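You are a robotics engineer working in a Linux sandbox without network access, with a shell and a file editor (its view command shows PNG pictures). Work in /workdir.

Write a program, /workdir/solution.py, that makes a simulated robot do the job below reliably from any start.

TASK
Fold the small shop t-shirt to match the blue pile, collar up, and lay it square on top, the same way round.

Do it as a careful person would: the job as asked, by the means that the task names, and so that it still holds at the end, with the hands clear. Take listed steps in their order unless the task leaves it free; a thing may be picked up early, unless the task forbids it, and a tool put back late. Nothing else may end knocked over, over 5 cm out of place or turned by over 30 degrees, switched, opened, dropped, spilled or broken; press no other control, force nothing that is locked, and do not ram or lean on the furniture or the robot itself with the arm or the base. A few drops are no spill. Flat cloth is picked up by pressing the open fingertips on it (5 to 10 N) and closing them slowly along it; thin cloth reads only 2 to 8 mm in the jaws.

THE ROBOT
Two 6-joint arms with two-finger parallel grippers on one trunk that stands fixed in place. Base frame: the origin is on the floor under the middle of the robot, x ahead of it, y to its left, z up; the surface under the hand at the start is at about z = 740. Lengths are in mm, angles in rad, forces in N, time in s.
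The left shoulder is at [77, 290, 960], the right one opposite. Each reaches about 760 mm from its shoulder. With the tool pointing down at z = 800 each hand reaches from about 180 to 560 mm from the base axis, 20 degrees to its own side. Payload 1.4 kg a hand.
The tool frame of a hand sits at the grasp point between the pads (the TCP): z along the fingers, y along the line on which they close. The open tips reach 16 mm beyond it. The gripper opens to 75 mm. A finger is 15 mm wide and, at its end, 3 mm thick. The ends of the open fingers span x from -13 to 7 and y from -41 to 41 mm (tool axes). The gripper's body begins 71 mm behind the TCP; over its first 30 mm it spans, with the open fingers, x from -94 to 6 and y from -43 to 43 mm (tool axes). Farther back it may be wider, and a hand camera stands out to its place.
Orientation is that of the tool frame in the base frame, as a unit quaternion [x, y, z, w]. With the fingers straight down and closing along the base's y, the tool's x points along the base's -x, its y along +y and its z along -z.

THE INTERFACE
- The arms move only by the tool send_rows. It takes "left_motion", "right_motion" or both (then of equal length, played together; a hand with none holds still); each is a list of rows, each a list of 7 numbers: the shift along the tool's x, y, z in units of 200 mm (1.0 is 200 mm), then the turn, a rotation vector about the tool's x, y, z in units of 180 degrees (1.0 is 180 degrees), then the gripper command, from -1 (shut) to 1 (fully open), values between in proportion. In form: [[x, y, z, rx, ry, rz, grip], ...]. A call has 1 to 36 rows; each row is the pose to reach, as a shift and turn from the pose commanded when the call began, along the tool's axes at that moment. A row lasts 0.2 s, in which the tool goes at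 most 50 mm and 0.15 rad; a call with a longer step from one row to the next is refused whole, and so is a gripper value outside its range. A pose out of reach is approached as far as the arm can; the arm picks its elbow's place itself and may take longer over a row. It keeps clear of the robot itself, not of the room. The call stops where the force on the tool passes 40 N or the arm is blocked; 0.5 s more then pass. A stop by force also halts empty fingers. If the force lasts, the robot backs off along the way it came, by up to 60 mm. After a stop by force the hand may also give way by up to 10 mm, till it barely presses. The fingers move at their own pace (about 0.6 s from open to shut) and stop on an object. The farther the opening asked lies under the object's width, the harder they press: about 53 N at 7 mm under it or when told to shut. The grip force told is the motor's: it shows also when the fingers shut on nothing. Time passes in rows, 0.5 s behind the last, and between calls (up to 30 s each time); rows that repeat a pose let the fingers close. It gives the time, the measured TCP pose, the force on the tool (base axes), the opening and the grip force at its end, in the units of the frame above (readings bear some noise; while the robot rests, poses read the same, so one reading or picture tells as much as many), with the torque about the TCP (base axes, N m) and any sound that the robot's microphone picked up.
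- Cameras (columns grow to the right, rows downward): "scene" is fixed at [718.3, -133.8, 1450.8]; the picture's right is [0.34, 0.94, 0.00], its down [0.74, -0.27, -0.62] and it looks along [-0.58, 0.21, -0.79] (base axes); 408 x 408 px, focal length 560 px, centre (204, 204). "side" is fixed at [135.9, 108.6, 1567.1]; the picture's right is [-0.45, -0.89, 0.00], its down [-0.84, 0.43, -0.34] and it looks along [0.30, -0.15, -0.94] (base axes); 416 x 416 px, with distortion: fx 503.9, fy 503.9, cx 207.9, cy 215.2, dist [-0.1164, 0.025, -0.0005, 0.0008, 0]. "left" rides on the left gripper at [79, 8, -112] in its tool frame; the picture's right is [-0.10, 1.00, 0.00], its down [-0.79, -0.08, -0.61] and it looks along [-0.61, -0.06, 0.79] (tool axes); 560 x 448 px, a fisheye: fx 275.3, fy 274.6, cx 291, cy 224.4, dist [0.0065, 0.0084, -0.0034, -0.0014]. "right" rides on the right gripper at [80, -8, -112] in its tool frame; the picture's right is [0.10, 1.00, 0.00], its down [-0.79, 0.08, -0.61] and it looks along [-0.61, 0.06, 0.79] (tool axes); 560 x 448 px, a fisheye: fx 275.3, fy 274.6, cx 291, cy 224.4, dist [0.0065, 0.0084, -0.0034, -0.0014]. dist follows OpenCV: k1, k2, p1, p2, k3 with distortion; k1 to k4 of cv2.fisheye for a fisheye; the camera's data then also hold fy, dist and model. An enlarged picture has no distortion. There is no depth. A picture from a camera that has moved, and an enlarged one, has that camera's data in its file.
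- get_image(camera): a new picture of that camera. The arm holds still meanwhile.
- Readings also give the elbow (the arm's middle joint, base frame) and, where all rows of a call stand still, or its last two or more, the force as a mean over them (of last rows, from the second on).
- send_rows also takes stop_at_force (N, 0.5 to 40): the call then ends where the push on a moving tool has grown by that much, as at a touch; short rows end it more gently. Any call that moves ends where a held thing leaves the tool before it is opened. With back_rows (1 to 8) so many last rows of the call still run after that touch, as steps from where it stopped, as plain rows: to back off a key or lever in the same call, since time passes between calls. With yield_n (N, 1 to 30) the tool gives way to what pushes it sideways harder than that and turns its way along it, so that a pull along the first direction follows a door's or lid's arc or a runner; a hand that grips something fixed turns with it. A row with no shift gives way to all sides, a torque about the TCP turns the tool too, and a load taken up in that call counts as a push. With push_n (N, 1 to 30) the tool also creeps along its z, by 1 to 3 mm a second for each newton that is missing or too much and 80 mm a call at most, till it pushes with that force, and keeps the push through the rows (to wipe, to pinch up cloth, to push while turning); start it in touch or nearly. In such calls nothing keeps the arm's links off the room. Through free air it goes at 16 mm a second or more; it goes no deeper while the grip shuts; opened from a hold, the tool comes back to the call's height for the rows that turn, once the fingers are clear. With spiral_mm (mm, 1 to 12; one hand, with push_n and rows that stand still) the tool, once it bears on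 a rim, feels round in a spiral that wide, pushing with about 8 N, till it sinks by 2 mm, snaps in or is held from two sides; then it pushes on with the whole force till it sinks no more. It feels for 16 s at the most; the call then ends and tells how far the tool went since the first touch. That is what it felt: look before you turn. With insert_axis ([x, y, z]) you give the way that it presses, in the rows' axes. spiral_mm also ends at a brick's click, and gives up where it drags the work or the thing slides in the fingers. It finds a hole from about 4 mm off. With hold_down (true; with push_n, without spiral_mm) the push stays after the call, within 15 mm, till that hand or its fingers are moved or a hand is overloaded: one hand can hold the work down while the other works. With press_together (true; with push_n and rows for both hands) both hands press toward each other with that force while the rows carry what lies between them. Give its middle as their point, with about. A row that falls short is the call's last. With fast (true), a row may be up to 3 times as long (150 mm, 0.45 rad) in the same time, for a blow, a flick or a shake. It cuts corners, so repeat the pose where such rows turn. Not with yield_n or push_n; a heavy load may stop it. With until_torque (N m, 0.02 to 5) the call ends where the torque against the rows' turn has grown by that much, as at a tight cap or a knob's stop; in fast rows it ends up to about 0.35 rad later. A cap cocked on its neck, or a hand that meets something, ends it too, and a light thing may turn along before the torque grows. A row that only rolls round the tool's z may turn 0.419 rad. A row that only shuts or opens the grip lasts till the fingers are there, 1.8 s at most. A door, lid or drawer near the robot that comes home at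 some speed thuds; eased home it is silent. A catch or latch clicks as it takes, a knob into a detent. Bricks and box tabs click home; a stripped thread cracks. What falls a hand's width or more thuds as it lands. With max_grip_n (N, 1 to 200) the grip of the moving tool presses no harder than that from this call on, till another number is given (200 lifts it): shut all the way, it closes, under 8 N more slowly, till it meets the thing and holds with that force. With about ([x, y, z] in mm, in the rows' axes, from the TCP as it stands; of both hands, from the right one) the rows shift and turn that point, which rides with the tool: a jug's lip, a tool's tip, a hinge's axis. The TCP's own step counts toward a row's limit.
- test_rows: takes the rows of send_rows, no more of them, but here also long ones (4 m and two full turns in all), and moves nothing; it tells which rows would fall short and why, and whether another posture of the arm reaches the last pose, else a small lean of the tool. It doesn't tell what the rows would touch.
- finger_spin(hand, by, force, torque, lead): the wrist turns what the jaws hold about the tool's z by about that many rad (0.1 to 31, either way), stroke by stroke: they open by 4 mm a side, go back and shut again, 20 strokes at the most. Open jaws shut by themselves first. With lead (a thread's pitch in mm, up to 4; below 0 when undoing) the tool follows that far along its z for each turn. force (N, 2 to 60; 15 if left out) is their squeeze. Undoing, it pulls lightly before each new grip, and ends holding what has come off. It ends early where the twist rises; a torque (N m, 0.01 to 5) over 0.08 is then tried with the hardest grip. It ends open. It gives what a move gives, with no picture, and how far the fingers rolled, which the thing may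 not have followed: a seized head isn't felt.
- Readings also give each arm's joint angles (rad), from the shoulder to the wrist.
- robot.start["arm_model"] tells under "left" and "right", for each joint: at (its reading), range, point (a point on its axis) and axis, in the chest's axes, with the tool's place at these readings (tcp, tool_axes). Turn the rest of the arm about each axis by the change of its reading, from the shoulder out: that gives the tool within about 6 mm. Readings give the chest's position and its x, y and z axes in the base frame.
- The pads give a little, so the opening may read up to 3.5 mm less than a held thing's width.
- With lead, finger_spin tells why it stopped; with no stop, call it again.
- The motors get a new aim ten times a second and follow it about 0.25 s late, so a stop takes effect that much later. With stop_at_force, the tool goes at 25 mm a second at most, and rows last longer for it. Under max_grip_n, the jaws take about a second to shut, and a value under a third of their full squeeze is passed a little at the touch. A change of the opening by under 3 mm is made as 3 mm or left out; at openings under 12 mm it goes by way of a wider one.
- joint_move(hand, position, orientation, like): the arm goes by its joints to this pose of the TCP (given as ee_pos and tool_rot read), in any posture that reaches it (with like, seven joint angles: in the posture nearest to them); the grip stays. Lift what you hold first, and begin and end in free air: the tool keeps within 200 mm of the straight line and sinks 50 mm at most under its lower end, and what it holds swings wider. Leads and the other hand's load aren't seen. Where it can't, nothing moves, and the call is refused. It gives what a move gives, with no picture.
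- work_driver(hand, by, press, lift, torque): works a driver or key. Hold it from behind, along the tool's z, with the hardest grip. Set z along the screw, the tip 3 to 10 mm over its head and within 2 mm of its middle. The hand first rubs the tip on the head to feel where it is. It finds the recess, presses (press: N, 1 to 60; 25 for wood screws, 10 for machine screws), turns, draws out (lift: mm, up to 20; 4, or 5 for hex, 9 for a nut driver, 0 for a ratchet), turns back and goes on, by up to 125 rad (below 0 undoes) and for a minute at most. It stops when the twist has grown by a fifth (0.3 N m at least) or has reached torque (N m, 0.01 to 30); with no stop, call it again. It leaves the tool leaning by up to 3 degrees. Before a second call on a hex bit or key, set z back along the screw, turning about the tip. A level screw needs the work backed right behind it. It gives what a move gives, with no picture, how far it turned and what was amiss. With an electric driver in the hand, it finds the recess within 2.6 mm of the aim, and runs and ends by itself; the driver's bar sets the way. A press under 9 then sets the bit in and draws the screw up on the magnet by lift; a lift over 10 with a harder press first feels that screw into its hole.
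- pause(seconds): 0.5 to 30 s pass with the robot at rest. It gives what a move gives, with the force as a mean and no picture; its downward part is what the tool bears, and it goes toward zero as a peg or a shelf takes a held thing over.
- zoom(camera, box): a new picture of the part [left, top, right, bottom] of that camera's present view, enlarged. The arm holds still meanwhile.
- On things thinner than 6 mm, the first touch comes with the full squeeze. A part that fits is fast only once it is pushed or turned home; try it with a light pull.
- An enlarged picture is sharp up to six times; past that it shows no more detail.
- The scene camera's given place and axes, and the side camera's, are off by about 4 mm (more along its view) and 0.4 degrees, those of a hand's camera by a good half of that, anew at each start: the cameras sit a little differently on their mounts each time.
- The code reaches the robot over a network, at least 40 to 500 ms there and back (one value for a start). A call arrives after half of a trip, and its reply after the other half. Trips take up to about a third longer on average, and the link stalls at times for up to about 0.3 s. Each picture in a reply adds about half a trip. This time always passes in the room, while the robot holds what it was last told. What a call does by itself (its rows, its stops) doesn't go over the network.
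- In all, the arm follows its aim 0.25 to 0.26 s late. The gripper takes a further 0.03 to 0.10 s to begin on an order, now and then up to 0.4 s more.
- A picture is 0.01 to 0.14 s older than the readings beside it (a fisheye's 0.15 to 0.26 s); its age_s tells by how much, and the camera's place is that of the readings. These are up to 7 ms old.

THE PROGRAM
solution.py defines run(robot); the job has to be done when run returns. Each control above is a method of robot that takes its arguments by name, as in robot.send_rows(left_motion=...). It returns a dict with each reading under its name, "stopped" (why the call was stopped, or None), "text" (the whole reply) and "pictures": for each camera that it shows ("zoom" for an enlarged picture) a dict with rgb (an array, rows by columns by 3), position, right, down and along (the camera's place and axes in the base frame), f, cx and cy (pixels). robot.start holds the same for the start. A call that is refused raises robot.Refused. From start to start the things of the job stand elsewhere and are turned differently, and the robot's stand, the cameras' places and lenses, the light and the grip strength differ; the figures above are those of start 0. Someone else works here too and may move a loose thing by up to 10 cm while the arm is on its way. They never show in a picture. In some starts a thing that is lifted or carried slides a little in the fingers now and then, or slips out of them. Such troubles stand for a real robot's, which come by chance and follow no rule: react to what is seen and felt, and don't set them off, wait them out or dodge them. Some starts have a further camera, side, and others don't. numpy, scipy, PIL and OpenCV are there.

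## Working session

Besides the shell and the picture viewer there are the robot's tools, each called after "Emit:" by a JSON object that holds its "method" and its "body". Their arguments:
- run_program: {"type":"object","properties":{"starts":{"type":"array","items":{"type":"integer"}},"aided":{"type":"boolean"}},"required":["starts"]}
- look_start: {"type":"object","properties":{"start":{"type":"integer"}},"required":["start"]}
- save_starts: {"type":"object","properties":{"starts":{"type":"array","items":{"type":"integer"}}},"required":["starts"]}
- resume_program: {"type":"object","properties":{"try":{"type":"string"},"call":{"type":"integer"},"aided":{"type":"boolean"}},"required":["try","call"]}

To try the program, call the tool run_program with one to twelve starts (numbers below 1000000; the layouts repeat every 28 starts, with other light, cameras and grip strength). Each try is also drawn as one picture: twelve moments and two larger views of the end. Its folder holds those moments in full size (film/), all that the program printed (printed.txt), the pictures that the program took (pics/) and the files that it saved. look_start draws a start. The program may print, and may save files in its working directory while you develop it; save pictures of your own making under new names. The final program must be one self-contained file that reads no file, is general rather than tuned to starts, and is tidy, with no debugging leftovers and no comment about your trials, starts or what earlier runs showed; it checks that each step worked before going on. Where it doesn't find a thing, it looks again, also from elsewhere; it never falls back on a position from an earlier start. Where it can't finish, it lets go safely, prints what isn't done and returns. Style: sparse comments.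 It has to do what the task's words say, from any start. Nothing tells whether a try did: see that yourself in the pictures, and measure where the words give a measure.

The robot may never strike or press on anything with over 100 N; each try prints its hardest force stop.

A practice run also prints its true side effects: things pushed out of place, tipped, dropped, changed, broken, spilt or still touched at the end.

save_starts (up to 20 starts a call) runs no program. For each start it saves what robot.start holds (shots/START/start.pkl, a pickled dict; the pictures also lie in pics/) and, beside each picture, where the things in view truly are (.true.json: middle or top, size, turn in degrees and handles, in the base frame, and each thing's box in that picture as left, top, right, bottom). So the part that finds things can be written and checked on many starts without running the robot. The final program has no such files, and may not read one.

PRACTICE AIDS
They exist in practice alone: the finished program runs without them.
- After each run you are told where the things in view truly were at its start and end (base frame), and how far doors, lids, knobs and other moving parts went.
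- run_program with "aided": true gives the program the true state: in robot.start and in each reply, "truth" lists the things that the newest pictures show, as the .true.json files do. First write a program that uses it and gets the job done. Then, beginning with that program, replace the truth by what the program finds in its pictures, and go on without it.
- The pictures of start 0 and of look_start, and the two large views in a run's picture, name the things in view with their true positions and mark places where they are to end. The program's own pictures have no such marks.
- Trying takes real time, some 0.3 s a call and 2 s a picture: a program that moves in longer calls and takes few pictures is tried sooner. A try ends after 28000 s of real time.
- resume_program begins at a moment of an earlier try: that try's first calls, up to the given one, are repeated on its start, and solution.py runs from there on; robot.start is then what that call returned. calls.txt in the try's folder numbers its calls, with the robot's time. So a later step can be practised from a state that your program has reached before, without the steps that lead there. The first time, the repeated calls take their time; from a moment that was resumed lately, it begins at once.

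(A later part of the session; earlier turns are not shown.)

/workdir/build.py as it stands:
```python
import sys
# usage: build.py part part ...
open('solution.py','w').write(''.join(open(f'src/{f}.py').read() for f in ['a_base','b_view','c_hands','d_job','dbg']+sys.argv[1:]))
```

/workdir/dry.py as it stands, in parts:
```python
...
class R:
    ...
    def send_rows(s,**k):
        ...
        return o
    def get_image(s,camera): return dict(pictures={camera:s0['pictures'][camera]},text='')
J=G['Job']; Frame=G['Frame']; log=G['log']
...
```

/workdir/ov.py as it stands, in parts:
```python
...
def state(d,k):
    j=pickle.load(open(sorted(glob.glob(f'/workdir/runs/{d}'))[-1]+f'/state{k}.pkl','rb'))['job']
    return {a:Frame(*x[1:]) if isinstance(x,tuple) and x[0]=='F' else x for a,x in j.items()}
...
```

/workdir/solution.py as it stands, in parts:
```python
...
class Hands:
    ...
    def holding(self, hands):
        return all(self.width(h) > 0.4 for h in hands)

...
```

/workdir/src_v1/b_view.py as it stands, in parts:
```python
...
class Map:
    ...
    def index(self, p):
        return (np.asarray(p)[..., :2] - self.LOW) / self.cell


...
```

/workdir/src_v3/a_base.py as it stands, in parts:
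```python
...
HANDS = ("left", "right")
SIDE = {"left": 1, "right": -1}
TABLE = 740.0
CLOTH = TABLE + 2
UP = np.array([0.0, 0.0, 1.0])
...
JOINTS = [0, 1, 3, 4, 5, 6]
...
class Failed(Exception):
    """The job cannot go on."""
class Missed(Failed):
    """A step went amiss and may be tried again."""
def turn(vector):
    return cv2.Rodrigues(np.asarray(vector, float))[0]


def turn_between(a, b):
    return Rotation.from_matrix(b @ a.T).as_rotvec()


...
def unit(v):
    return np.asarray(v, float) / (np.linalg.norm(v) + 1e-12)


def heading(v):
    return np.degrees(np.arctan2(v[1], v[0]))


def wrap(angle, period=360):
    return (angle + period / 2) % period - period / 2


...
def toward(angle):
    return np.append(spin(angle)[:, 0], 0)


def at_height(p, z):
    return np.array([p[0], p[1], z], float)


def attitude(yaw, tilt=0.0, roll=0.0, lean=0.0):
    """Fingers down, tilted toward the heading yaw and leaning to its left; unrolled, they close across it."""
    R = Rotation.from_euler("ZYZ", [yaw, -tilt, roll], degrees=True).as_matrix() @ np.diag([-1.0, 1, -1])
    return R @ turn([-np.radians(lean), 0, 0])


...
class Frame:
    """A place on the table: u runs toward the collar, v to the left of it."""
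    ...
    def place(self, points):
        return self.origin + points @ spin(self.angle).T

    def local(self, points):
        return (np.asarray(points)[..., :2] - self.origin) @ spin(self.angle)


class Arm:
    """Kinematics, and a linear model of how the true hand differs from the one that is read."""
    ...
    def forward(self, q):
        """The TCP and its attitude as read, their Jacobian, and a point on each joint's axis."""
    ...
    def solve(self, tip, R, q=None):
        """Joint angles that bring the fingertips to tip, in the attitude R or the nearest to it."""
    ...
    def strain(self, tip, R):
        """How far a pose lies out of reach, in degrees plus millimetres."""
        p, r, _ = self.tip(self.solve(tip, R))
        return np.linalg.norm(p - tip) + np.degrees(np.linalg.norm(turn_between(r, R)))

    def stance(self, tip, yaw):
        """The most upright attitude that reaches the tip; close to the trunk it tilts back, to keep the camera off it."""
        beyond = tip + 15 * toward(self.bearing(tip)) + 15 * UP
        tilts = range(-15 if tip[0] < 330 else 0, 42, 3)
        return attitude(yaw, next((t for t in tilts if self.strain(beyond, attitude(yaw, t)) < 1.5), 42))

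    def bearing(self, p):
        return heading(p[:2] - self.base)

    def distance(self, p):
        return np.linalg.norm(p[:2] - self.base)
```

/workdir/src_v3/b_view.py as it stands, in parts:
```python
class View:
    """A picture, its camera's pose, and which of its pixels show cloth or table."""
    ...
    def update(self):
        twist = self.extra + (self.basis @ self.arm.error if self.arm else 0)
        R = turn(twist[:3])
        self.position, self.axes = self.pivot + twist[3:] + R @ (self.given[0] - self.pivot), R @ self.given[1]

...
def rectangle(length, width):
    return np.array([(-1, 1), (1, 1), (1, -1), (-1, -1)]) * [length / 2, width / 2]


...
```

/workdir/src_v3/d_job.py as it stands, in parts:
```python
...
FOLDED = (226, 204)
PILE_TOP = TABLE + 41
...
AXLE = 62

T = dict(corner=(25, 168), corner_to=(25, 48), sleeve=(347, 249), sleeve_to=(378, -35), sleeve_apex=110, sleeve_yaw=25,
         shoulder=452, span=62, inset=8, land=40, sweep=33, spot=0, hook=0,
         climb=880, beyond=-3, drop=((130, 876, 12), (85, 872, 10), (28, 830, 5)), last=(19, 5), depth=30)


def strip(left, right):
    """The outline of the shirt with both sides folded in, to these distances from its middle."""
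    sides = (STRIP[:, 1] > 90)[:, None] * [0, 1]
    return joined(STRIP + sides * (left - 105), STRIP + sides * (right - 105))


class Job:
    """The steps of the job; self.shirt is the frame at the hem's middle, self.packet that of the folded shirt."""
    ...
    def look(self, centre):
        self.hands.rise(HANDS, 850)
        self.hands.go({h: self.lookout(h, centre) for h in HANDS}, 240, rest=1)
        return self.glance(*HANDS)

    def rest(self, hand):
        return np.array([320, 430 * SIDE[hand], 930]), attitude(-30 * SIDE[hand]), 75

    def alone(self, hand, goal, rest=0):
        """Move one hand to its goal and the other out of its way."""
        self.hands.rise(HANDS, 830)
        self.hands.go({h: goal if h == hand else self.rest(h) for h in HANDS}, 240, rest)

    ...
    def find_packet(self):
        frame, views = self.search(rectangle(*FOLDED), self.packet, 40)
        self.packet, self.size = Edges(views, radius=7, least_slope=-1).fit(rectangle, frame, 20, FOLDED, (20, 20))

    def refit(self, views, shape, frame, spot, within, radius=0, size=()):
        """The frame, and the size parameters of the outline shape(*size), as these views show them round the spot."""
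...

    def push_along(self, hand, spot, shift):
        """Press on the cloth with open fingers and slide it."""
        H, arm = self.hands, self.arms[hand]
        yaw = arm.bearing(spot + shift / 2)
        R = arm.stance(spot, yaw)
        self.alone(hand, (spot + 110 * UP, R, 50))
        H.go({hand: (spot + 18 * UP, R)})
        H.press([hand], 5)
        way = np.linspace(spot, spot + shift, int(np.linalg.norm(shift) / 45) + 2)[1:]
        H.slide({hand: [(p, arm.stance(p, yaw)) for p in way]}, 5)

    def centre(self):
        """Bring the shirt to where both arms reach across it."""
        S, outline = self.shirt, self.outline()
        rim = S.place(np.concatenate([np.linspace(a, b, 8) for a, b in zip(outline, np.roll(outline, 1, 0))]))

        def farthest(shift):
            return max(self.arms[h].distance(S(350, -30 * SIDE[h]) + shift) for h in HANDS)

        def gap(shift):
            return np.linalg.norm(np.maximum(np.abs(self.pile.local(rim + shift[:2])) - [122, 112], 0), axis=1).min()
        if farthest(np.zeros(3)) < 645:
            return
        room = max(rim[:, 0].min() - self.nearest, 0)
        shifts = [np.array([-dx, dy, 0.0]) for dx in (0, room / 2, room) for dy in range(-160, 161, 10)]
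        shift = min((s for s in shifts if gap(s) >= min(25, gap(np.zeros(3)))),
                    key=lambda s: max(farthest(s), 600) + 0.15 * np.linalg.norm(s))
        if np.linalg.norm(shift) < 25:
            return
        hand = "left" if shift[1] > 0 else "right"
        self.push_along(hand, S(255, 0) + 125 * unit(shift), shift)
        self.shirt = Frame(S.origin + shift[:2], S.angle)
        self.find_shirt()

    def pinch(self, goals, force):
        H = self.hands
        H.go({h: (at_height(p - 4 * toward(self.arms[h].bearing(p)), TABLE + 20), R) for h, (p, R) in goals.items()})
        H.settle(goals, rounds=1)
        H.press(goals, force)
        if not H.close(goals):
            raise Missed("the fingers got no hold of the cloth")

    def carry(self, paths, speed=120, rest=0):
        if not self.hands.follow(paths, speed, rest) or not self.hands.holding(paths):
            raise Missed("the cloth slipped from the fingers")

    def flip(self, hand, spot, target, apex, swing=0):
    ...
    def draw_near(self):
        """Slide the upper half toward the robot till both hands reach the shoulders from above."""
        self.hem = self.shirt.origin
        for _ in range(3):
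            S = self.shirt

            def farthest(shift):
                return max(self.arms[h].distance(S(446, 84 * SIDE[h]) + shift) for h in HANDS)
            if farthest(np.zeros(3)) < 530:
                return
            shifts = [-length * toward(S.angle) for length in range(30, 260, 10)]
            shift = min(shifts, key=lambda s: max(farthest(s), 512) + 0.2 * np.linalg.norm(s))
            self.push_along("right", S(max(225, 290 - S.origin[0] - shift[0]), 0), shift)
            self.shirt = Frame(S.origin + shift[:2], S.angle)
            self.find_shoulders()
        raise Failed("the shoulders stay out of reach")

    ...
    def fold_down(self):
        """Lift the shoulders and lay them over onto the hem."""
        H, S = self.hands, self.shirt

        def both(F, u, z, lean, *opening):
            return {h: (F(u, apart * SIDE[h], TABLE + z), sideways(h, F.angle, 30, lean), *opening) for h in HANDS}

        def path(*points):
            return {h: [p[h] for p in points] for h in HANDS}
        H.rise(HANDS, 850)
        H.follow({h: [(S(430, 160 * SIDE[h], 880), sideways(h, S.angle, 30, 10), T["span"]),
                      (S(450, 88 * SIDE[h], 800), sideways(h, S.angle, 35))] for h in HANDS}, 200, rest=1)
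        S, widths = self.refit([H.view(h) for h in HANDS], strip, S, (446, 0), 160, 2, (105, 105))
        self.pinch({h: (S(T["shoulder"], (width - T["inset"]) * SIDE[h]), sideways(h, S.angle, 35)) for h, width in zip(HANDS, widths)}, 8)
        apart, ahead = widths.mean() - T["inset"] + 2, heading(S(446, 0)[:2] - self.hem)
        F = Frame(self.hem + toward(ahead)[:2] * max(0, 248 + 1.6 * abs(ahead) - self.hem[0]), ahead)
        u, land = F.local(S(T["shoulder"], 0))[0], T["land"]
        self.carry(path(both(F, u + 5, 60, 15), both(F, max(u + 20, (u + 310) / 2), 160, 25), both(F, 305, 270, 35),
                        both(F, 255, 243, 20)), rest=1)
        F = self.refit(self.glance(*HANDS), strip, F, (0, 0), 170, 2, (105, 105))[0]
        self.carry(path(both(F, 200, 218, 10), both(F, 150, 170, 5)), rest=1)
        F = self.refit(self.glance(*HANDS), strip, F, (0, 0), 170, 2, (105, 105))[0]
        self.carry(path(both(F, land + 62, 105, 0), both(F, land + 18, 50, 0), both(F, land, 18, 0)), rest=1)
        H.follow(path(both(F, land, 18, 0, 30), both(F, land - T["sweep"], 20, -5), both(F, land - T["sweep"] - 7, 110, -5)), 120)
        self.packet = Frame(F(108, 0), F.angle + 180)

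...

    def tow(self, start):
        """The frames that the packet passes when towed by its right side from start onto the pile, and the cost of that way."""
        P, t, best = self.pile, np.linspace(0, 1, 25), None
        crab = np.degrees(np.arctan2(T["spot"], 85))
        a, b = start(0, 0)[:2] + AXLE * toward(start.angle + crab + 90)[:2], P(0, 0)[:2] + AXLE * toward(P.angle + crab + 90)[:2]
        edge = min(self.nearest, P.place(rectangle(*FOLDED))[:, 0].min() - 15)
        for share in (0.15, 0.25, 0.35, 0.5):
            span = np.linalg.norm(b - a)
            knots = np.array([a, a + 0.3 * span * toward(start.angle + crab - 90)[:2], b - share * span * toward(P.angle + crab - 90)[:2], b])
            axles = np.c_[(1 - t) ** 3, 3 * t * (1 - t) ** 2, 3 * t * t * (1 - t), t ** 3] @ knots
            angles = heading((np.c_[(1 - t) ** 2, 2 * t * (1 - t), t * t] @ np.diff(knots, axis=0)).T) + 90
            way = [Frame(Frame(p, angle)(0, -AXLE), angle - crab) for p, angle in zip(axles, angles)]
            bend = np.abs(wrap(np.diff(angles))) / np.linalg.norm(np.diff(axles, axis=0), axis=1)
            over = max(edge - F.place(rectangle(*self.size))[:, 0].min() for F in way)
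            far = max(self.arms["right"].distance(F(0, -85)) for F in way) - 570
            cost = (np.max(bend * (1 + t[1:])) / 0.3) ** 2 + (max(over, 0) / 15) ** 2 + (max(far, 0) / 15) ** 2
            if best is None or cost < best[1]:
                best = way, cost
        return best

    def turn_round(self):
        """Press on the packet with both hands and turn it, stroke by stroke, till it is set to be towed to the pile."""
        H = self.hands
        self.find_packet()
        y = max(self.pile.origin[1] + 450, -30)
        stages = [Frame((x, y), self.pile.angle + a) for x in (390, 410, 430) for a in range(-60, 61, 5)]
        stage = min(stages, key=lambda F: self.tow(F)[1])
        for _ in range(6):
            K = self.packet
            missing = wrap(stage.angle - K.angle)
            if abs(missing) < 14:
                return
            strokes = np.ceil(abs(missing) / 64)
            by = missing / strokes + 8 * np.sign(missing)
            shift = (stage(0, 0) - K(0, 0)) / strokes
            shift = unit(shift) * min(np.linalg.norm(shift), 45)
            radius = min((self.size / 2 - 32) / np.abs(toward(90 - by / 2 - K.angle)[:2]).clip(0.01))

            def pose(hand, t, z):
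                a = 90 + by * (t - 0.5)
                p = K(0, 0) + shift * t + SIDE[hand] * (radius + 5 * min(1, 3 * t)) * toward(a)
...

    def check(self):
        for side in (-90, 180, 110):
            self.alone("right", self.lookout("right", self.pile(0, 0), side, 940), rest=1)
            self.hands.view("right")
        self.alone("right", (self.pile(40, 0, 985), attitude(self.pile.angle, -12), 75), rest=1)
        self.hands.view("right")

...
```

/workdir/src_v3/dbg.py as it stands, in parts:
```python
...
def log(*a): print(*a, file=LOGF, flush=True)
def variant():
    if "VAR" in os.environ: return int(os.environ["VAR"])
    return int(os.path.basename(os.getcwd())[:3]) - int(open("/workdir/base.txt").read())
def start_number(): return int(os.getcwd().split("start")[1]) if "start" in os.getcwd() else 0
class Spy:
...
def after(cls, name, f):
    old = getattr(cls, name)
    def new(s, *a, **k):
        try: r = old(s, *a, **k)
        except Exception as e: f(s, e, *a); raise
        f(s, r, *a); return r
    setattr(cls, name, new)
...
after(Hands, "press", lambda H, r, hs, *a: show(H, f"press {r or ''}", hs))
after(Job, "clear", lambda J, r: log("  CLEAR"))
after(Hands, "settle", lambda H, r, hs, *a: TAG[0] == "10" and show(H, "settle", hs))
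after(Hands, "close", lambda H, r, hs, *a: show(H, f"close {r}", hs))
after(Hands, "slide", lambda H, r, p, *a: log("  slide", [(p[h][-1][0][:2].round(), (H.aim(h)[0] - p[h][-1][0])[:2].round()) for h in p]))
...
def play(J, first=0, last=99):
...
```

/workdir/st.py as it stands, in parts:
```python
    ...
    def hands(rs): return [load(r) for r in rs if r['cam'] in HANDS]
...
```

View /workdir/v/t.png

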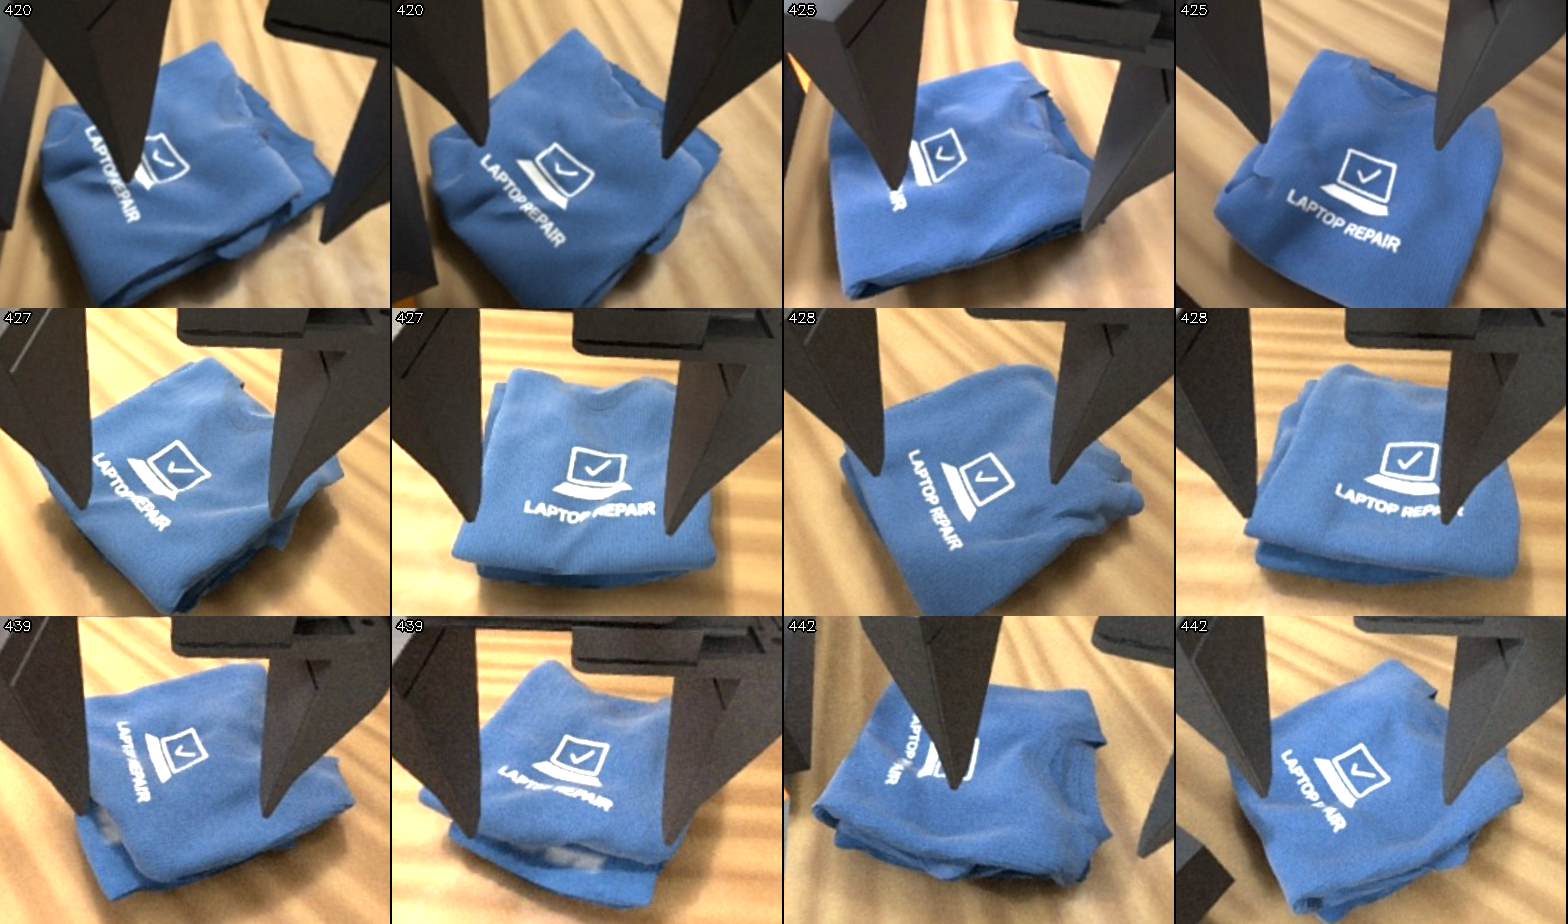

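```bash
cd /workdir; cat > src/c_hands.py <<'E'


class Hands:
    """Moves both hands; a waypoint is the true place of the fingertips, their attitude and the opening."""

    def __init__(self, robot):
        self.robot, self.state = robot, robot.start
        self.arms = {h: Arm(h, robot.start) for h in HANDS}
        self.command = {h: self.joints(h) for h in HANDS}
        self.goal = dict(self.command)
        self.opening = {h: self.width(h) for h in HANDS}

    def joints(self, hand):
        return np.array(self.state[hand + "_joint angles"])[JOINTS]

    def tip(self, hand):
        return self.arms[hand].tip(self.joints(hand))[:2]

    def aim(self, hand):
        return self.arms[hand].tip(self.goal[hand])[:2]

    def width(self, hand):
        return self.state[hand + "_width"]

    def push(self, hand):
        return self.state[hand + "_contact_force"][2]

    def give(self, hand):
        """How far the command lies under the fingertips."""
        return self.tip(hand)[0][2] - self.arms[hand].tip(self.command[hand])[0][2]

    def view(self, camera, extra=np.zeros(6)):
        picture = self.robot.get_image(camera=camera)["pictures"][camera]
        return View(picture, self.arms[camera], self.joints(camera)) if camera in HANDS else View(picture, extra=extra)

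    def row(self, hand, start, end):
        """The shift and turn, in the tool's axes, between two sets of joint angles."""
        (P, R), (p, r) = (self.arms[hand].forward(q[:6])[:2] for q in (start, end))
        return R.T @ (p - P), R.T @ turn_between(R, r)

    def spaced(self, rows):
        """The rows as vectors, with more put in where a step would be too long."""
        out = {h: [np.append(self.command[h], self.opening[h])] for h in rows}
        for ends in zip(*rows.values()):
            steps = [self.row(h, out[h][-1], q) for h, (q, _) in zip(rows, ends)]
            excess = max(max(np.linalg.norm(shift) / 44, np.linalg.norm(swing) / 0.13) for shift, swing in steps)
            for hand, end in zip(rows, ends):
                out[hand].extend(np.linspace(out[hand][-1], np.append(*end), int(excess) + 2)[1:])
        return {h: r[1:] for h, r in out.items()}

    def send(self, rows):
        """Play rows of (joint angles, opening) for one hand or both."""
        rows = self.spaced(rows)
        for first in range(0, len(next(iter(rows.values()))), 36):
            motions = {}
            for hand, steps in rows.items():
                part = steps[first:first + 36]
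                moves = [(*self.row(hand, self.command[hand], step), step[6]) for step in part]
                motions[hand + "_motion"] = [np.r_[shift / 200, swing / np.pi, np.clip(w / 37.5 - 1, -1, 1)].tolist()
                                             for shift, swing, w in moves]
            self.state = self.robot.send_rows(**motions)
            cut = self.state["stopped"] or "out of reach" in self.state["text"] and "a pose was out of reach"
            for hand, steps in rows.items():
                last = steps[first:first + 36][-1]
                self.command[hand], self.opening[hand] = last[:6], last[6]
                if cut:
                    self.command[hand] = self.goal[hand] = self.joints(hand)
            if cut:
                raise Missed(cut)

    def reset(self, hand):
        """In free air, make the robot's command again the one that is kept here."""
        P, R = self.arms[hand].forward(self.command[hand])[:2]
        self.state = self.robot.joint_move(hand=hand, position=P.tolist(), orientation=Rotation.from_matrix(R).as_quat().tolist(),
                                           like=np.insert(self.command[hand], 2, 0).tolist())

    def follow(self, paths, speed=200, rest=0):
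        """Each hand passes its waypoints on straight lines, in step with the other."""
        rows = {h: [(self.command[h], self.opening[h])] for h in paths}
        for points in zip(*paths.values()):
            legs = {h: self.leg(self.arms[h], rows[h][-1], *point) for h, point in zip(paths, points)}
            count = int(max(max(length / (0.2 * speed), swing / 0.1) for _, length, swing in legs.values())) + 1
            for hand, (at, _, _) in legs.items():
                rows[hand] += [at(t) for t in np.arange(1, count + 1) / count]
        self.goal.update({h: r[-1][0] for h, r in rows.items()})
        self.send({h: r[1:] + r[-1:] * rest for h, r in rows.items()})

    @staticmethod
    def leg(arm, start, tip, R, opening=None):
        (q0, w0), q1 = start, arm.solve(np.array(tip, float), R)
        a, b, w1 = arm.tip(q0)[0], arm.tip(q1)[0], w0 if opening is None else opening

        def at(t):
            q = q0 + (q1 - q0) * t
            return arm.solve(a + (b - a) * t, arm.tip(q)[1], q), w0 + (w1 - w0) * t
        return at, np.linalg.norm(b - a), np.abs(q1 - q0)[3:].max()

    def go(self, goals, speed=200, rest=0):
        self.follow({h: [g] for h, g in goals.items()}, speed, rest)

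    def creep(self, hand, tip, R):
        """A short move that allows for how far the joints now trail their command."""
        self.goal[hand] = self.arms[hand].solve(tip, R)
        step = self.goal[hand] - self.joints(hand)
        self.send({hand: [(self.command[hand] + step * t, self.opening[hand]) for t in (0.25, 0.5, 0.75, 1)]})

    def settle(self, hands):
        """Make up for the joints' friction."""
        off = [h for h in hands if np.linalg.norm(self.aim(h)[0] - self.tip(h)[0]) > 2.5]
        if off:
            self.send({h: [(self.command[h] + np.clip(self.goal[h] - self.joints(h), -0.03, 0.03), self.opening[h])] for h in off})

    def shifted(self, hand, shift, swing=np.zeros(3)):
        """The present command, with the fingertips moved by shift and turned by swing."""
        arm = self.arms[hand]
        p, R, _ = arm.tip(self.command[hand])
        return arm.solve(p + shift, turn(swing) @ R, self.command[hand])

    def press(self, hands, force, first=14, deepest=22):
        """Sink in steps till each hand bears on what lies under it, by its force or by how far the arm has given way."""
        step = dict.fromkeys(hands, first)
        for _ in range(9):
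            self.send({h: [(self.shifted(h, -UP * d * t), self.opening[h]) for t in (0.5, 1)] for h, d in step.items()})
            step = {h: np.clip(1.5 * (force - self.push(h)), 4, 9) for h in hands
                    if self.give(h) < (deepest if self.push(h) < force - 0.7 else 9)}
            if not step:
                return
        raise Missed("the fingers did not come to rest on the cloth")

    def close(self, hands, drift=np.zeros(3), least=0.4):
        """Shut the fingers slowly, and check that each hand then holds something."""
        shares = np.minimum(np.arange(1, 9) / 6, 1)
        try:
            self.send({h: [(self.shifted(h, drift * t), self.opening[h] * (1 - t)) for t in shares] for h in hands})
        except Missed as stop:
            if "left the tool" not in str(stop):  # cloth that is still being gathered can read as lost
                raise
            self.send({h: [(self.shifted(h, -5 * UP), 0)] * 3 for h in hands})
        self.check_hold(hands, least)

    def check_hold(self, hands, least=0.4):
        if any(self.width(h) < least for h in hands):
            raise Missed("the fingers have no hold of the cloth")

    def slide(self, paths, force):
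        """Lead hands that press on the cloth through their waypoints, keeping up their push, and lift them."""
        for points in zip(*[path + path[-1:] for path in paths.values()]):
            rows = {}
            for hand, (p, R) in zip(paths, points):
                miss = at_height(p - self.tip(hand)[0], 0)
                lift = np.clip(max(1.3 * (self.push(hand) - force), self.give(hand) - 26), -5, 5)
                step = unit(miss) * min(np.linalg.norm(miss), 60) + UP * lift
                swing = turn_between(self.arms[hand].tip(self.command[hand])[1], R)
                rows[hand] = [(self.shifted(hand, step * t, swing * t), self.opening[hand]) for t in (0.25, 0.5, 0.75, 1)]
            self.send(rows)
        ends = {h: self.tip(h) for h in paths}
        self.follow({h: [(p - self.give(h) * UP, R), (at_height(p, 850), R)] for h, (p, R) in ends.items()})

    def rise(self, z):
        low = [h for h in HANDS if self.aim(h)[0][2] < z - 5]
        if low:
            self.go({h: (at_height(self.aim(h)[0], z), self.aim(h)[1]) for h in low})
E
python3 - <<'E'
import re
s=open('src/d_job.py').read()
def rep(a,b,n=1):
    global s
    assert s.count(a)>=1,a
    if n==1: assert s.count(a)==1,(a,s.count(a))
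    s=s.replace(a,b)
s=re.sub(r'rise\(HANDS, ', 'rise(', s)
s=s.replace(', 240, rest=1)',', rest=1)').replace(', 240, rest)',', rest=rest)').replace(', rounds=1)',')').replace('200, rest=1)','rest=1)')
a=s.index('T = dict('); b=s.index('def strip(')
s=s[:a]+'''T = dict(corner=(25, 168), corner_to=(25, 48), sleeve=(347, 249), sleeve_to=(378, -35), sleeve_apex=110, sleeve_yaw=25,
         shoulder=452, span=62, inset=8, land=42, sweep=55, slack=0, spot=0, skew=3, lean=38,
         climb=880, beyond=-3, drop=((130, 858, 12), (85, 838, 12), (45, 833, 10), (12, 826, 8)), last=(19, 5), depth=30)


'''+s[b:]
a=s.index('    def push_along'); b=s.index('    def centre')
s=s[:a]+'''    def push_along(self, spots, shift, yaw):
        """Press on the cloth with open fingers, at a spot for each hand, and slide it."""
        H = self.hands

        def pose(hand, t, z):
            p = spots[hand] + shift * t
            return at_height(p, z), self.arms[hand].stance(p, yaw)
        H.rise(830)
        H.go({h: (*pose(h, 0, 850), 50) if h in spots else self.rest(h) for h in HANDS})
        H.go({h: pose(h, 0, CLOTH + 18) for h in spots})
        H.press(spots, 5)
        shares = np.linspace(0, 1, int(np.linalg.norm(shift) / 45) + 2)[1:]
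        H.slide({h: [pose(h, t, CLOTH) for t in shares] for h in spots}, 5)

'''+s[b:]
rep('''        hand = "left" if shift[1] > 0 else "right"
        self.push_along(hand, S(255, 0) + 125 * unit(shift), shift)
''','''        lead, other = HANDS if shift[1] > 0 else HANDS[::-1]
        self.push_along({lead: S(345, 170 * SIDE[lead]), other: S(125, 55 * SIDE[lead])}, shift, -15 * SIDE[lead])
''')
rep('''        if not H.close(goals):
            raise Missed("the fingers got no hold of the cloth")
''','''        H.close(goals)
''')
rep('''        if not self.hands.follow(paths, speed, rest) or not self.hands.holding(paths):
            raise Missed("the cloth slipped from the fingers")
''','''        self.hands.follow(paths, speed, rest)
        self.hands.check_hold(paths)
''')
rep('''            self.push_along("right", S(max(225, 290 - S.origin[0] - shift[0]), 0), shift)
''','''            spot = S(max(225, 290 - S.origin[0] - shift[0]), 0)
            self.push_along({"right": spot}, shift, self.arms["right"].bearing(spot + shift / 2))
''')
rep('both(F, 200, 218, 10), both(F, 150, 170, 5)','both(F, 200, 218 - T["slack"] * 0.7, 10), both(F, 150, 170 - T["slack"], 5)')
rep('both(F, land + 62, 105, 0), both(F, land + 18, 50, 0)','both(F, land + 62, 105 - T["slack"] * 0.75, 0), both(F, land + 18, 50 - T["slack"] * 0.35, 0)')
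a=s.index('    def tow'); b=s.index('    def check')
s=s[:a]+'''    def tow(self, start):
        """The frames that the packet passes when towed by its right side from start onto the pile, and the cost of that way."""
        P, t, best = Frame(self.pile.origin, self.pile.angle + T["skew"]), np.linspace(0, 1, 25), None
        a, b = start(0, AXLE)[:2], P(0, AXLE)[:2]
        edge = min(self.nearest, P.place(rectangle(*FOLDED))[:, 0].min() - 15)
        for share in (0.15, 0.25, 0.35, 0.5):
            span = np.linalg.norm(b - a)
            knots = np.array([a, start(0, AXLE - 0.3 * span)[:2], P(0, AXLE + share * span)[:2], b])
            axles = np.c_[(1 - t) ** 3, 3 * t * (1 - t) ** 2, 3 * t * t * (1 - t), t ** 3] @ knots
            angles = heading((np.c_[(1 - t) ** 2, 2 * t * (1 - t), t * t] @ np.diff(knots, axis=0)).T) + 90
            way = [Frame(Frame(p, angle)(0, -AXLE), angle) for p, angle in zip(axles, angles)]
            bend = np.abs(wrap(np.diff(angles))) / np.linalg.norm(np.diff(axles, axis=0), axis=1)
            over = max(edge - F.place(rectangle(*self.size))[:, 0].min() for F in way)
            far = max(self.arms["right"].distance(F(0, -85)) for F in way) - 570
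            cost = (np.max(bend * (1 + t[1:])) / 0.3) ** 2 + (max(over, 0) / 15) ** 2 + (max(far, 0) / 15) ** 2
            if best is None or cost < best[1]:
                best = way, cost
        return best

    def turn_round(self):
        """Press on the packet with both hands and turn it, stroke by stroke, till it is set to be towed to the pile."""
        H = self.hands

        def room(F):
            """How far from the trunk the camera stays when the hand takes a packet that lies here."""
            return F(-80, -190)[0] - 215
        self.find_packet()
        y = max(self.pile.origin[1] + 450, -30)
        stages = [Frame((x, y), self.pile.angle + a) for x in (400, 420, 440) for a in range(-60, 61, 5)]
        stage = min(stages, key=lambda F: self.tow(F)[1] + max(20 - room(F), 0))
        for _ in range(7):
            K = self.packet
            missing = wrap(stage.angle - K.angle)
            if abs(missing) < 14 and room(K) > 0:
                return
            strokes = np.ceil(abs(missing) / 64)
            by = missing / strokes + np.clip(missing / 4, -8, 8)
            shift = stage(0, 0) - K(0, 0)
            shift = unit(shift) * min(np.linalg.norm(shift), 45)
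            radius = min((self.size / 2 - 32) / np.abs(toward(90 - by / 2 - K.angle)[:2]).clip(0.01))

            def pose(hand, t, z):
                a = 90 + by * (t - 0.5)
                p = K(0, 0) + shift * t + SIDE[hand] * (radius + 5 * min(1, 3 * t)) * toward(a)
                return at_height(p, z), attitude(a - 90, (p[0] - 385) / 10, lean=-15 * SIDE[hand])
            H.follow({h: [(*pose(h, 0, 850), 0), pose(h, 0, TABLE + 28)] for h in HANDS})
            H.settle(HANDS)
            H.press(HANDS, 6)
            H.slide({h: [pose(h, t, CLOTH) for t in np.arange(1, 6) / 5] for h in HANDS}, 6)
            self.packet = Frame(K(0, 0) + shift, K.angle + missing / strokes)
            self.find_packet()
        raise Failed("the folded shirt does not turn")

    def scoop(self, hand):
        """Slip one finger under the packet's right side and shut the other on it."""
        H, side = self.hands, -self.size[1] / 2

        def before(z):
            R = attitude(self.packet.angle + 4, lean=T["lean"])
            return self.packet(T["spot"], side - 12, TABLE + z) + 25.5 * R[:, 1], R, 48
        self.alone(hand, before(110))
        H.go({hand: before(50)}, rest=1)
        self.packet = self.refit([H.view(hand)], lambda: rectangle(*self.size), self.packet, (0, side), 170, 7)[0]
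        H.go({hand: before(12)})
        H.settle([hand])
        H.press([hand], 4, 10, 16)
        inward = T["depth"] * toward(self.packet.angle + 90) + 3 * UP
        H.send({hand: [(H.shifted(hand, inward * t), 48) for t in np.arange(1, 5) / 4]})
        H.close([hand], -12 * UP, least=5.2)

    def stack(self):
        """Take the packet by its side and draw it up onto the pile."""
        H, hand = self.hands, "right"
        self.scoop(hand)
        P, way = self.pile, self.tow(self.packet)[0]
        grip = self.packet.local(H.tip(hand)[0])
        log("  grip", grip.round(), "side", -self.size[1] / 2)
        places = np.array([F(T["spot"], 18 - self.size[1] / 2) for F in way])
        left = np.r_[np.cumsum(np.linalg.norm(np.diff(places, axis=0), axis=1)[::-1])[::-1], 0]
        profile = np.array([(0, PILE_TOP + T["last"][0], T["last"][1]), *T["drop"][::-1], (180, T["climb"], 15), (250, T["climb"] - 15, 22), (330, 800, 30)])

        def pose(back):
            z, lean = (np.interp(back, profile[:, 0], column) for column in profile.T[1:])
            x, y, angle = (np.interp(-back, -left, column) for column in (*places.T[:2], [F.angle for F in way]))
            return np.array([x, y, z]) + T["beyond"] * toward(P.angle - 90) * max(0, 1 - back / 180), attitude(angle, 8, lean=lean)
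        self.carry({hand: [pose(back) for back in (*np.arange(left[0] - 15, 270, -50), 250)]}, rest=1)
        H.view(hand)
        for back in (215, 180, *profile[len(T["drop"])::-1, 0]):
            H.creep(hand, *pose(back))
        H.settle([hand])
        H.check_hold([hand])
        H.view(hand)
        p, R = H.tip(hand)
        away = p + 50 * toward(P.angle - 90)
        H.send({hand: [(H.command[hand], 30)] * 2})
        H.follow({hand: [(away, attitude(P.angle, 12)), (away + 90 * UP, attitude(P.angle, 12), 50)]}, 100)

'''+s[b:]
rep('''        H.rise(880)
''','''        H.rise(880)
        for hand in HANDS:
            H.reset(hand)
''')
rep('(self.pile(40, 0, 985), attitude(self.pile.angle, -12), 75)','(self.pile(60, 0, 960), attitude(self.pile.angle, 0), 75)')
open('src/d_job.py','w').write(s)
d=open('src/dbg.py').read()
d=d.replace('after(Job, "clear", lambda J, r: log("  CLEAR"))','after(Job, "clear", lambda J, r: log("  CLEAR", r or ""))\nafter(Hands, "creep", lambda H, r, h, *a: log("  creep", (H.tip(h)[0] - H.aim(h)[0]).round(), r or ""))\n_mi = Missed.__init__\ndef _init(s, *a): _mi(s, *a); log("  MISSED", str(a[0])[:120])\nMissed.__init__ = _init')
d=d.replace('f"close {r}"','f"close {r or \'\'}"')
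open('src/dbg.py','w').write(d)
d=open('dry.py').read()
d=d.replace("    def get_image","    def joint_move(s,hand,**k): return s.send_rows(**{hand+'_motion':[[0,0,0,0,0,0,0]]})\n    def get_image")
open('dry.py','w').write(d)
E
cat > src/f1.py <<'E'

def run(robot):
    k = [0, 1, 2, 3, 5, 7, 8, 14, 15, 18, 19, 22].index(start_number() % 28) if start_number() else variant()
    a, b = k % 3, k % 2
    T.update(slack=(0, 22, 40)[a])
    T.update([dict(), dict(drop=((130, 874, 12), (85, 862, 10), (45, 840, 8), (20, 822, 5)))][b])
    log("slack", T["slack"], "late", b)
    play(Job(Spy(robot)))
E
python3 build.py f1; cat dryall.sh; sh dryall.sh 2>&1 | cut -c1-200
```

```text
cat /tmp/ls | tr ' ' '\n' | xargs -P2 -I{} sh -c 'python3 dry.py {} > /tmp/dry{}.txt 2>&1'; for s in $(cat /tmp/ls); do awk -v s=$s '/^==/{k=$2} />>|strain|FAILED|Error/{print s, k, $0}' /tmp/dry$s.txt | cut -c1-90 | awk '!($3=="strain" && $4<21)' | head -6; done
0  ValueError: invalid literal for int() with base 10: 'dry'
1  ValueError: invalid literal for int() with base 10: 'dry'
2  ValueError: invalid literal for int() with base 10: 'dry'
3  ValueError: invalid literal for int() with base 10: 'dry'
5  ValueError: invalid literal for int() with base 10: 'dry'
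6  ValueError: invalid literal for int() with base 10: 'dry'
7  ValueError: invalid literal for int() with base 10: 'dry'
8  ValueError: invalid literal for int() with base 10: 'dry'
10  ValueError: invalid literal for int() with base 10: 'dry'
11  ValueError: invalid literal for int() with base 10: 'dry'
12  ValueError: invalid literal for int() with base 10: 'dry'
14  ValueError: invalid literal for int() with base 10: 'dry'
15  ValueError: invalid literal for int() with base 10: 'dry'
16  ValueError: invalid literal for int() with base 10: 'dry'
17  ValueError: invalid literal for int() with base 10: 'dry'
18  ValueError: invalid literal for int() with base 10: 'dry'
19  ValueError: invalid literal for int() with base 10: 'dry'
21  ValueError: invalid literal for int() with base 10: 'dry'
22  ValueError: invalid literal for int() with base 10: 'dry'
23  ValueError: invalid literal for int() with base 10: 'dry'
24  ValueError: invalid literal for int() with base 10: 'dry'
26  ValueError: invalid literal for int() with base 10: 'dry'
```

```bash
cd /workdir; sed -i 's/^if len(sys.argv)>2: os.environ\[.VAR.\]=sys.argv\[2\]/os.environ["VAR"]=sys.argv[2] if len(sys.argv)>2 else "0"/' dry.py; sh dryall.sh 2>&1 | cut -c1-200; for s in $(cat /tmp/ls); do echo $s $(grep TOW /tmp/dry$s.txt | cut -c1-120); done
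```

```text
1 11   strain 48.4 [ 480. -429.  960.] q [-11.  45.  40.  85. 103.  -7.]
2 7   >> 64 ['BEAM left', 'BEAM left']
7 11   strain 31.6 [ 612. -392.  960.] q [ -8.  49.  40.  60.  90. -18.]
8 7   >> 62 ['BEAM left', 'BEAM left']
12 11   strain 39.5 [ 474. -450.  960.] q [-15.  45.  40.  85. 103.  -1.]
19 10   strain 24.0 [505. -59. 866.] q [ 18.  61.  40.  71.  54. -19.]
19 10   strain 21.1 [505. -59. 806.] q [ 18.  68.  40.  67.  55. -21.]
19 11   strain 30.5 [ 591. -454.  960.] q [-16.  48.  40.  62.  90.   2.]
21 1   >> 1 ['NEAR 29', 'NEAR 30']
21 1   >> 2 ['NEAR 31', 'NEAR 35']
21 1   >> 3 ['NEAR 35', 'NEAR 35']
21 1   >> 4 ['NEAR 35', 'NEAR 35']
21 1   >> 5 ['NEAR 35', 'NEAR 35']
21 1   >> 9 ['NEAR 29', 'NEAR 35']
22 7   >> 63 ['BEAM left', 'BEAM left']
26 11   strain 52.7 [ 428. -611.  960.] q [-46.  47.  40.  85.  64. -67.]
0 TOW (400,89)@333.0 8.1 [-27. -30. -30. -28. -24. -17. -6. 8. 26.]
1 TOW (400,-0)@340.0 0.6 [-20. -21. -19. -15. -8. -1. 8. 16. 23.]
2 TOW (400,118)@331.0 6.7 [-29. -31. -30. -27. -22. -15. -4. 11. 29.]
3 TOW (440,52)@36.0 0.9 [ 36. 34. 30. 24. 16. 7. -3. -13. -21.]
5 TOW (400,90)@344.0 0.4 [-16. -19. -20. -18. -13. -7. -1. 6. 12.]
6 TOW (400,-16)@357.0 0.0 [-3. -4. -5. -5. -5. -4. -2. -1. 0.]
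7 TOW (440,50)@13.0 0.0 [13. 15. 16. 16. 16. 15. 14. 12. 11.]
8 TOW (400,-30)@367.0 0.0 [7. 6. 5. 5. 5. 4. 5. 5. 5.]
10 TOW (400,38)@351.0 0.3 [ -9. -11. -12. -10. -7. -2. 4. 9. 14.]
11 TOW (400,11)@354.0 0.0 [-6. -7. -7. -7. -8. -8. -8. -8. -8.]
12 TOW (400,-2)@2.0 0.0 [ 2. 0. -1. -1. -0. 1. 2. 4. 5.]
14 TOW (400,-18)@4.0 1.6 [ 4. -9. -16. -17. -14. -6. 6. 19. 32.]
15 TOW (440,49)@16.0 0.5 [ 16. 18. 17. 13. 8. 0. -7. -14. -21.]
16 TOW (440,83)@362.0 0.0 [ 2. 4. 5. 4. 3. 1. -1. -3. -5.]
17 TOW (400,-22)@356.0 0.5 [ -4. -12. -16. -17. -14. -9. -1. 7. 14.]
18 TOW (400,2)@333.0 3.4 [-27. -28. -28. -25. -21. -16. -7. 3. 16.]
19 TOW (440,15)@42.0 1.0 [ 42. 42. 39. 34. 26. 16. 5. -5. -15.]
21 TOW (400,121)@331.0 1.0 [-29. -26. -24. -20. -16. -11. -5. 1. 9.]
22 TOW (440,-5)@346.0 0.0 [-14. -14. -15. -15. -15. -16. -16. -16. -16.]
23 TOW (400,-30)@331.0 2.3 [-29. -28. -26. -23. -18. -12. -4. 7. 19.]
24 TOW (400,72)@344.0 0.4 [-16. -19. -19. -17. -13. -7. -0. 6. 12.]
26 TOW (440,-30)@368.0 0.0 [ 8. 4. 1. -2. -5. -7. -10. -12. -14.]
```

```bash
cd /workdir; for d in runs/038_*; do echo $d $(grep -A1 -m1 '^-- 5' $d/log.txt | head -1 | sed 's/.*shirt \([^ ]*\).*/\1/') $(grep -m2 'refit pic.* (0, 0)' $d/log.txt | sed 's/refit pic.. (0, 0)//'); done; grep -B2 -A2 BEAM /tmp/dry2.txt | cut -c1-150
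```

```text
runs/038_start420 (221,-19)@9.6 [266. -9.] -> [ 39. -12.] -2.2 [102. 108.] [307. -13.] -> [-1. -2.] -1.2 [104. 105.]
runs/038_start421 (232,-11)@-2.9 [248. -11.] -> [17. 2.] -0.4 [112. 110.] [265. -9.] -> [0. 0.] -0.1 [110. 110.]
runs/038_start422 (244,-23)@23.4 [284. -4.] -> [ 4. -2.] -2.6 [107. 108.] [288. -4.] -> [ 1. -0.] -0.5 [105. 105.]
runs/038_start423
runs/038_start425 (191,52)@5.3 [260. 62.] -> [45. 3.] -4.6 [115. 111.] [304. 71.] -> [-1. 1.] -0.1 [112. 111.]
runs/038_start427 (224,-6)@4.4 [260. -1.] -> [2. 5.] -0.8 [109. 106.] [261. 4.] -> [-1. 2.] -0.8 [106. 105.]
runs/038_start428 (235,-186)@23.1 [ 280. -167.] -> [24. 5.] -5.0 [101. 97.] [ 300. -153.] -> [0. 0.] 0.8 [99. 99.]
runs/038_start434 (233,43)@-3.8 [250. 44.] -> [ 7. -20.] 2.7 [109. 120.] [258. 24.] -> [-0. -4.] 0.3 [112. 115.]
runs/038_start435
runs/038_start438 (176,70)@-4.2 [251. 67.] -> [24. -5.] 1.7 [104. 107.] [275. 61.] -> [-1. -1.] 0.4 [105. 105.]
runs/038_start439 (262,-1)@1.4 [262. -1.] -> [10. 16.] -0.3 [115. 106.] [270. 15.] -> [-1. 3.] 0.0 [109. 107.]
runs/038_start442 (240,-145)@26.0 [ 287. -120.] -> [ 13. -10.] -0.6 [ 99. 105.] [ 303. -122.] -> [-2. -3.] -0.1 [ 99. 101.]
  carry #63 t=117/2 l tip=[282. 108. 758.] err=[-0.  0. -0.] cmd=[ 0. -0.  0.] rerr=[ 0.  0. -0.] F=[0 0 0] w=6.5
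  carry #63 t=117/2 r tip=[358. -75. 758.] err=[ 0.  0. -0.] cmd=[-0. -0.  0.] rerr=[ 0. -0.  0.] F=[0 0 0] w=6.5
  >> 64 ['BEAM left', 'BEAM left']
-- 7 call 64 t=119/2 pics 0 shirt (30,-104)@22.5 packet (381,41)@202.5 pile (336,-332)@26.0
== 8 find the pile's collar
```

```bash
cd /workdir; python3 - <<'E'
s=open('src/d_job.py').read()
def rep(a,b):
    global s
    assert s.count(a)==1,(a,s.count(a))
    s=s.replace(a,b)
rep('248 + 1.6 * abs(ahead)','262 + 1.6 * abs(ahead)')
rep('''        self.alone("right", (self.pile(60, 0, 960), attitude(self.pile.angle, 0), 75), rest=1)
        self.hands.view("right")
''','')
rep('''        stage = min(stages, key=lambda F: self.tow(F)[1] + max(20 - room(F), 0))
''','''        stage = min(stages, key=lambda F: self.tow(F)[1] + max(20 - room(F), 0)
                    + self.arms["right"].strain(F(0, -115, 820), attitude(F.angle + 8, lean=T["lean"])))
''')
open('src/d_job.py','w').write(s)
E
python3 build.py f1; sh dryall.sh 2>&1 | cut -c1-200; for s in 3 7 15 19 21; do echo $s $(grep TOW /tmp/dry$s.txt | cut -c1-120); done; grep -A14 '== 1 ' /tmp/dry21.txt | cut -c1-120;  for s in $(cat /tmp/ls); do awk -v s=$s '/^==/{k=$2} k==1 && /slide/{print s, $0}' /tmp/dry$s.txt | sed 's/array//g'; done
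```

```text
21 1   >> 1 ['NEAR 29', 'NEAR 30']
21 1   >> 2 ['NEAR 31', 'NEAR 35']
21 1   >> 3 ['NEAR 35', 'NEAR 35']
21 1   >> 4 ['NEAR 35', 'NEAR 35']
21 1   >> 5 ['NEAR 35', 'NEAR 35']
21 1   >> 9 ['NEAR 29', 'NEAR 35']
3 TOW (440,52)@11.0 1.0 [ 11. 18. 22. 21. 17. 9. -1. -11. -21.]
7 TOW (440,50)@13.0 0.0 [13. 15. 16. 16. 16. 15. 14. 12. 11.]
15 TOW (440,49)@11.0 0.5 [ 11. 14. 15. 12. 8. 1. -7. -14. -21.]
19 TOW (440,15)@12.0 1.2 [ 12. 23. 30. 31. 27. 20. 9. -4. -15.]
21 TOW (400,121)@331.0 1.0 [-29. -26. -24. -20. -16. -11. -5. 1. 9.]
== 1 bring the shirt into reach
  >> 1 ['NEAR 29', 'NEAR 30']
  >> 2 ['NEAR 31', 'NEAR 35']
  >> 3 ['NEAR 35', 'NEAR 35']
  >> 4 ['NEAR 35', 'NEAR 35']
  >> 5 ['NEAR 35', 'NEAR 35']
  press  #5 t=7/0 r tip=[660. -13. 744.] err=[  0.   0. -16.] cmd=[ -0.  -0. -10.] rerr=[ 0. -0.  0.] F=[0. 0. 7.] w=50.
  press  #5 t=7/0 l tip=[413.  17. 744.] err=[  0.  -0. -16.] cmd=[ -0.   0. -10.] rerr=[ 0.  0. -0.] F=[0. 0. 7.] w=50.
  slide [(array([640., -53.]), array([-0., -0.])), (array([393., -23.]), array([-0.,  0.]))]
  >> 9 ['NEAR 29', 'NEAR 35']
-- 1 call 9 t=17/0 pics 0 shirt (257,-15)@20.6 packet None pile (332,-329)@6.0
== 2 fold the right side in
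  press  #15 t=24/0 r tip=[ 336. -165.  744.] err=[  0.   0. -16.] cmd=[ -0.  -0. -11.] rerr=[ 0. -0.  0.] F=[0. 0. 8.] 
  close  #16 t=26/0 r tip=[ 336. -165.  744.] err=[  0.   0. -16.] cmd=[ -0.  -0. -11.] rerr=[ 0. -0.  0.] F=[0. 0. 8.] 
  carry #17 t=29/0 r tip=[297. -51. 746.] err=[ 0.  0. -0.] cmd=[-0. -0.  0.] rerr=[ 0. -0.  0.] F=[0 0 0] w=6.5
3   slide [(([ 614., -167.]), ([-0., -0.])), (([398., -45.]), ([-0.,  0.]))]
7   slide [(([ 607., -133.]), ([-0., -0.])), (([374., -49.]), ([-0.,  0.]))]
10   slide [(([ 614., -164.]), ([-0., -0.])), (([382., -74.]), ([-0.,  0.]))]
12   slide [(([ 573., -164.]), ([-0., -0.])), (([352., -51.]), ([-0.,  0.]))]
15   slide [(([ 530., -163.]), ([-0., -0.])), (([321., -30.]), ([-0.,  0.]))]
16   slide [(([ 630., -148.]), ([-0., -0.])), (([394., -72.]), ([-0.,  0.]))]
18   slide [(([ 514., -131.]), ([-0., -0.])), (([301.,  -3.]), ([ 0., -0.]))]
19   slide [(([ 624., -162.]), ([-0., -0.])), (([397., -63.]), ([-0.,  0.]))]
21   slide [(([640., -53.]), ([-0., -0.])), (([393., -23.]), ([-0.,  0.]))]
23   slide [(([513., 161.]), ([-0.,  0.])), (([317.,   9.]), ([-0., -0.]))]
24   slide [(([ 585., -164.]), ([-0., -0.])), (([353., -76.]), ([-0.,  0.]))]
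```

```bash
cd /workdir; python3 - <<'E'
s=open('src/d_job.py').read()
def rep(a,b):
    global s
    assert s.count(a)==1,(a,s.count(a))
    s=s.replace(a,b)
rep('''        self.push_along({lead: S(345, 170 * SIDE[lead]), other: S(125, 55 * SIDE[lead])}, shift, -15 * SIDE[lead])
''','''        across = 55 * SIDE[lead] + 220 * np.sin(np.radians(S.angle)) * (S.angle * SIDE[lead] < 0)
        self.push_along({lead: S(345, 170 * SIDE[lead]), other: S(125, across)}, shift, -15 * SIDE[lead])
''')
open('src/d_job.py','w').write(s)
E
python3 build.py f1; sh dryall.sh 2>&1 | cut -c1-200
```

```text
(no output)
```

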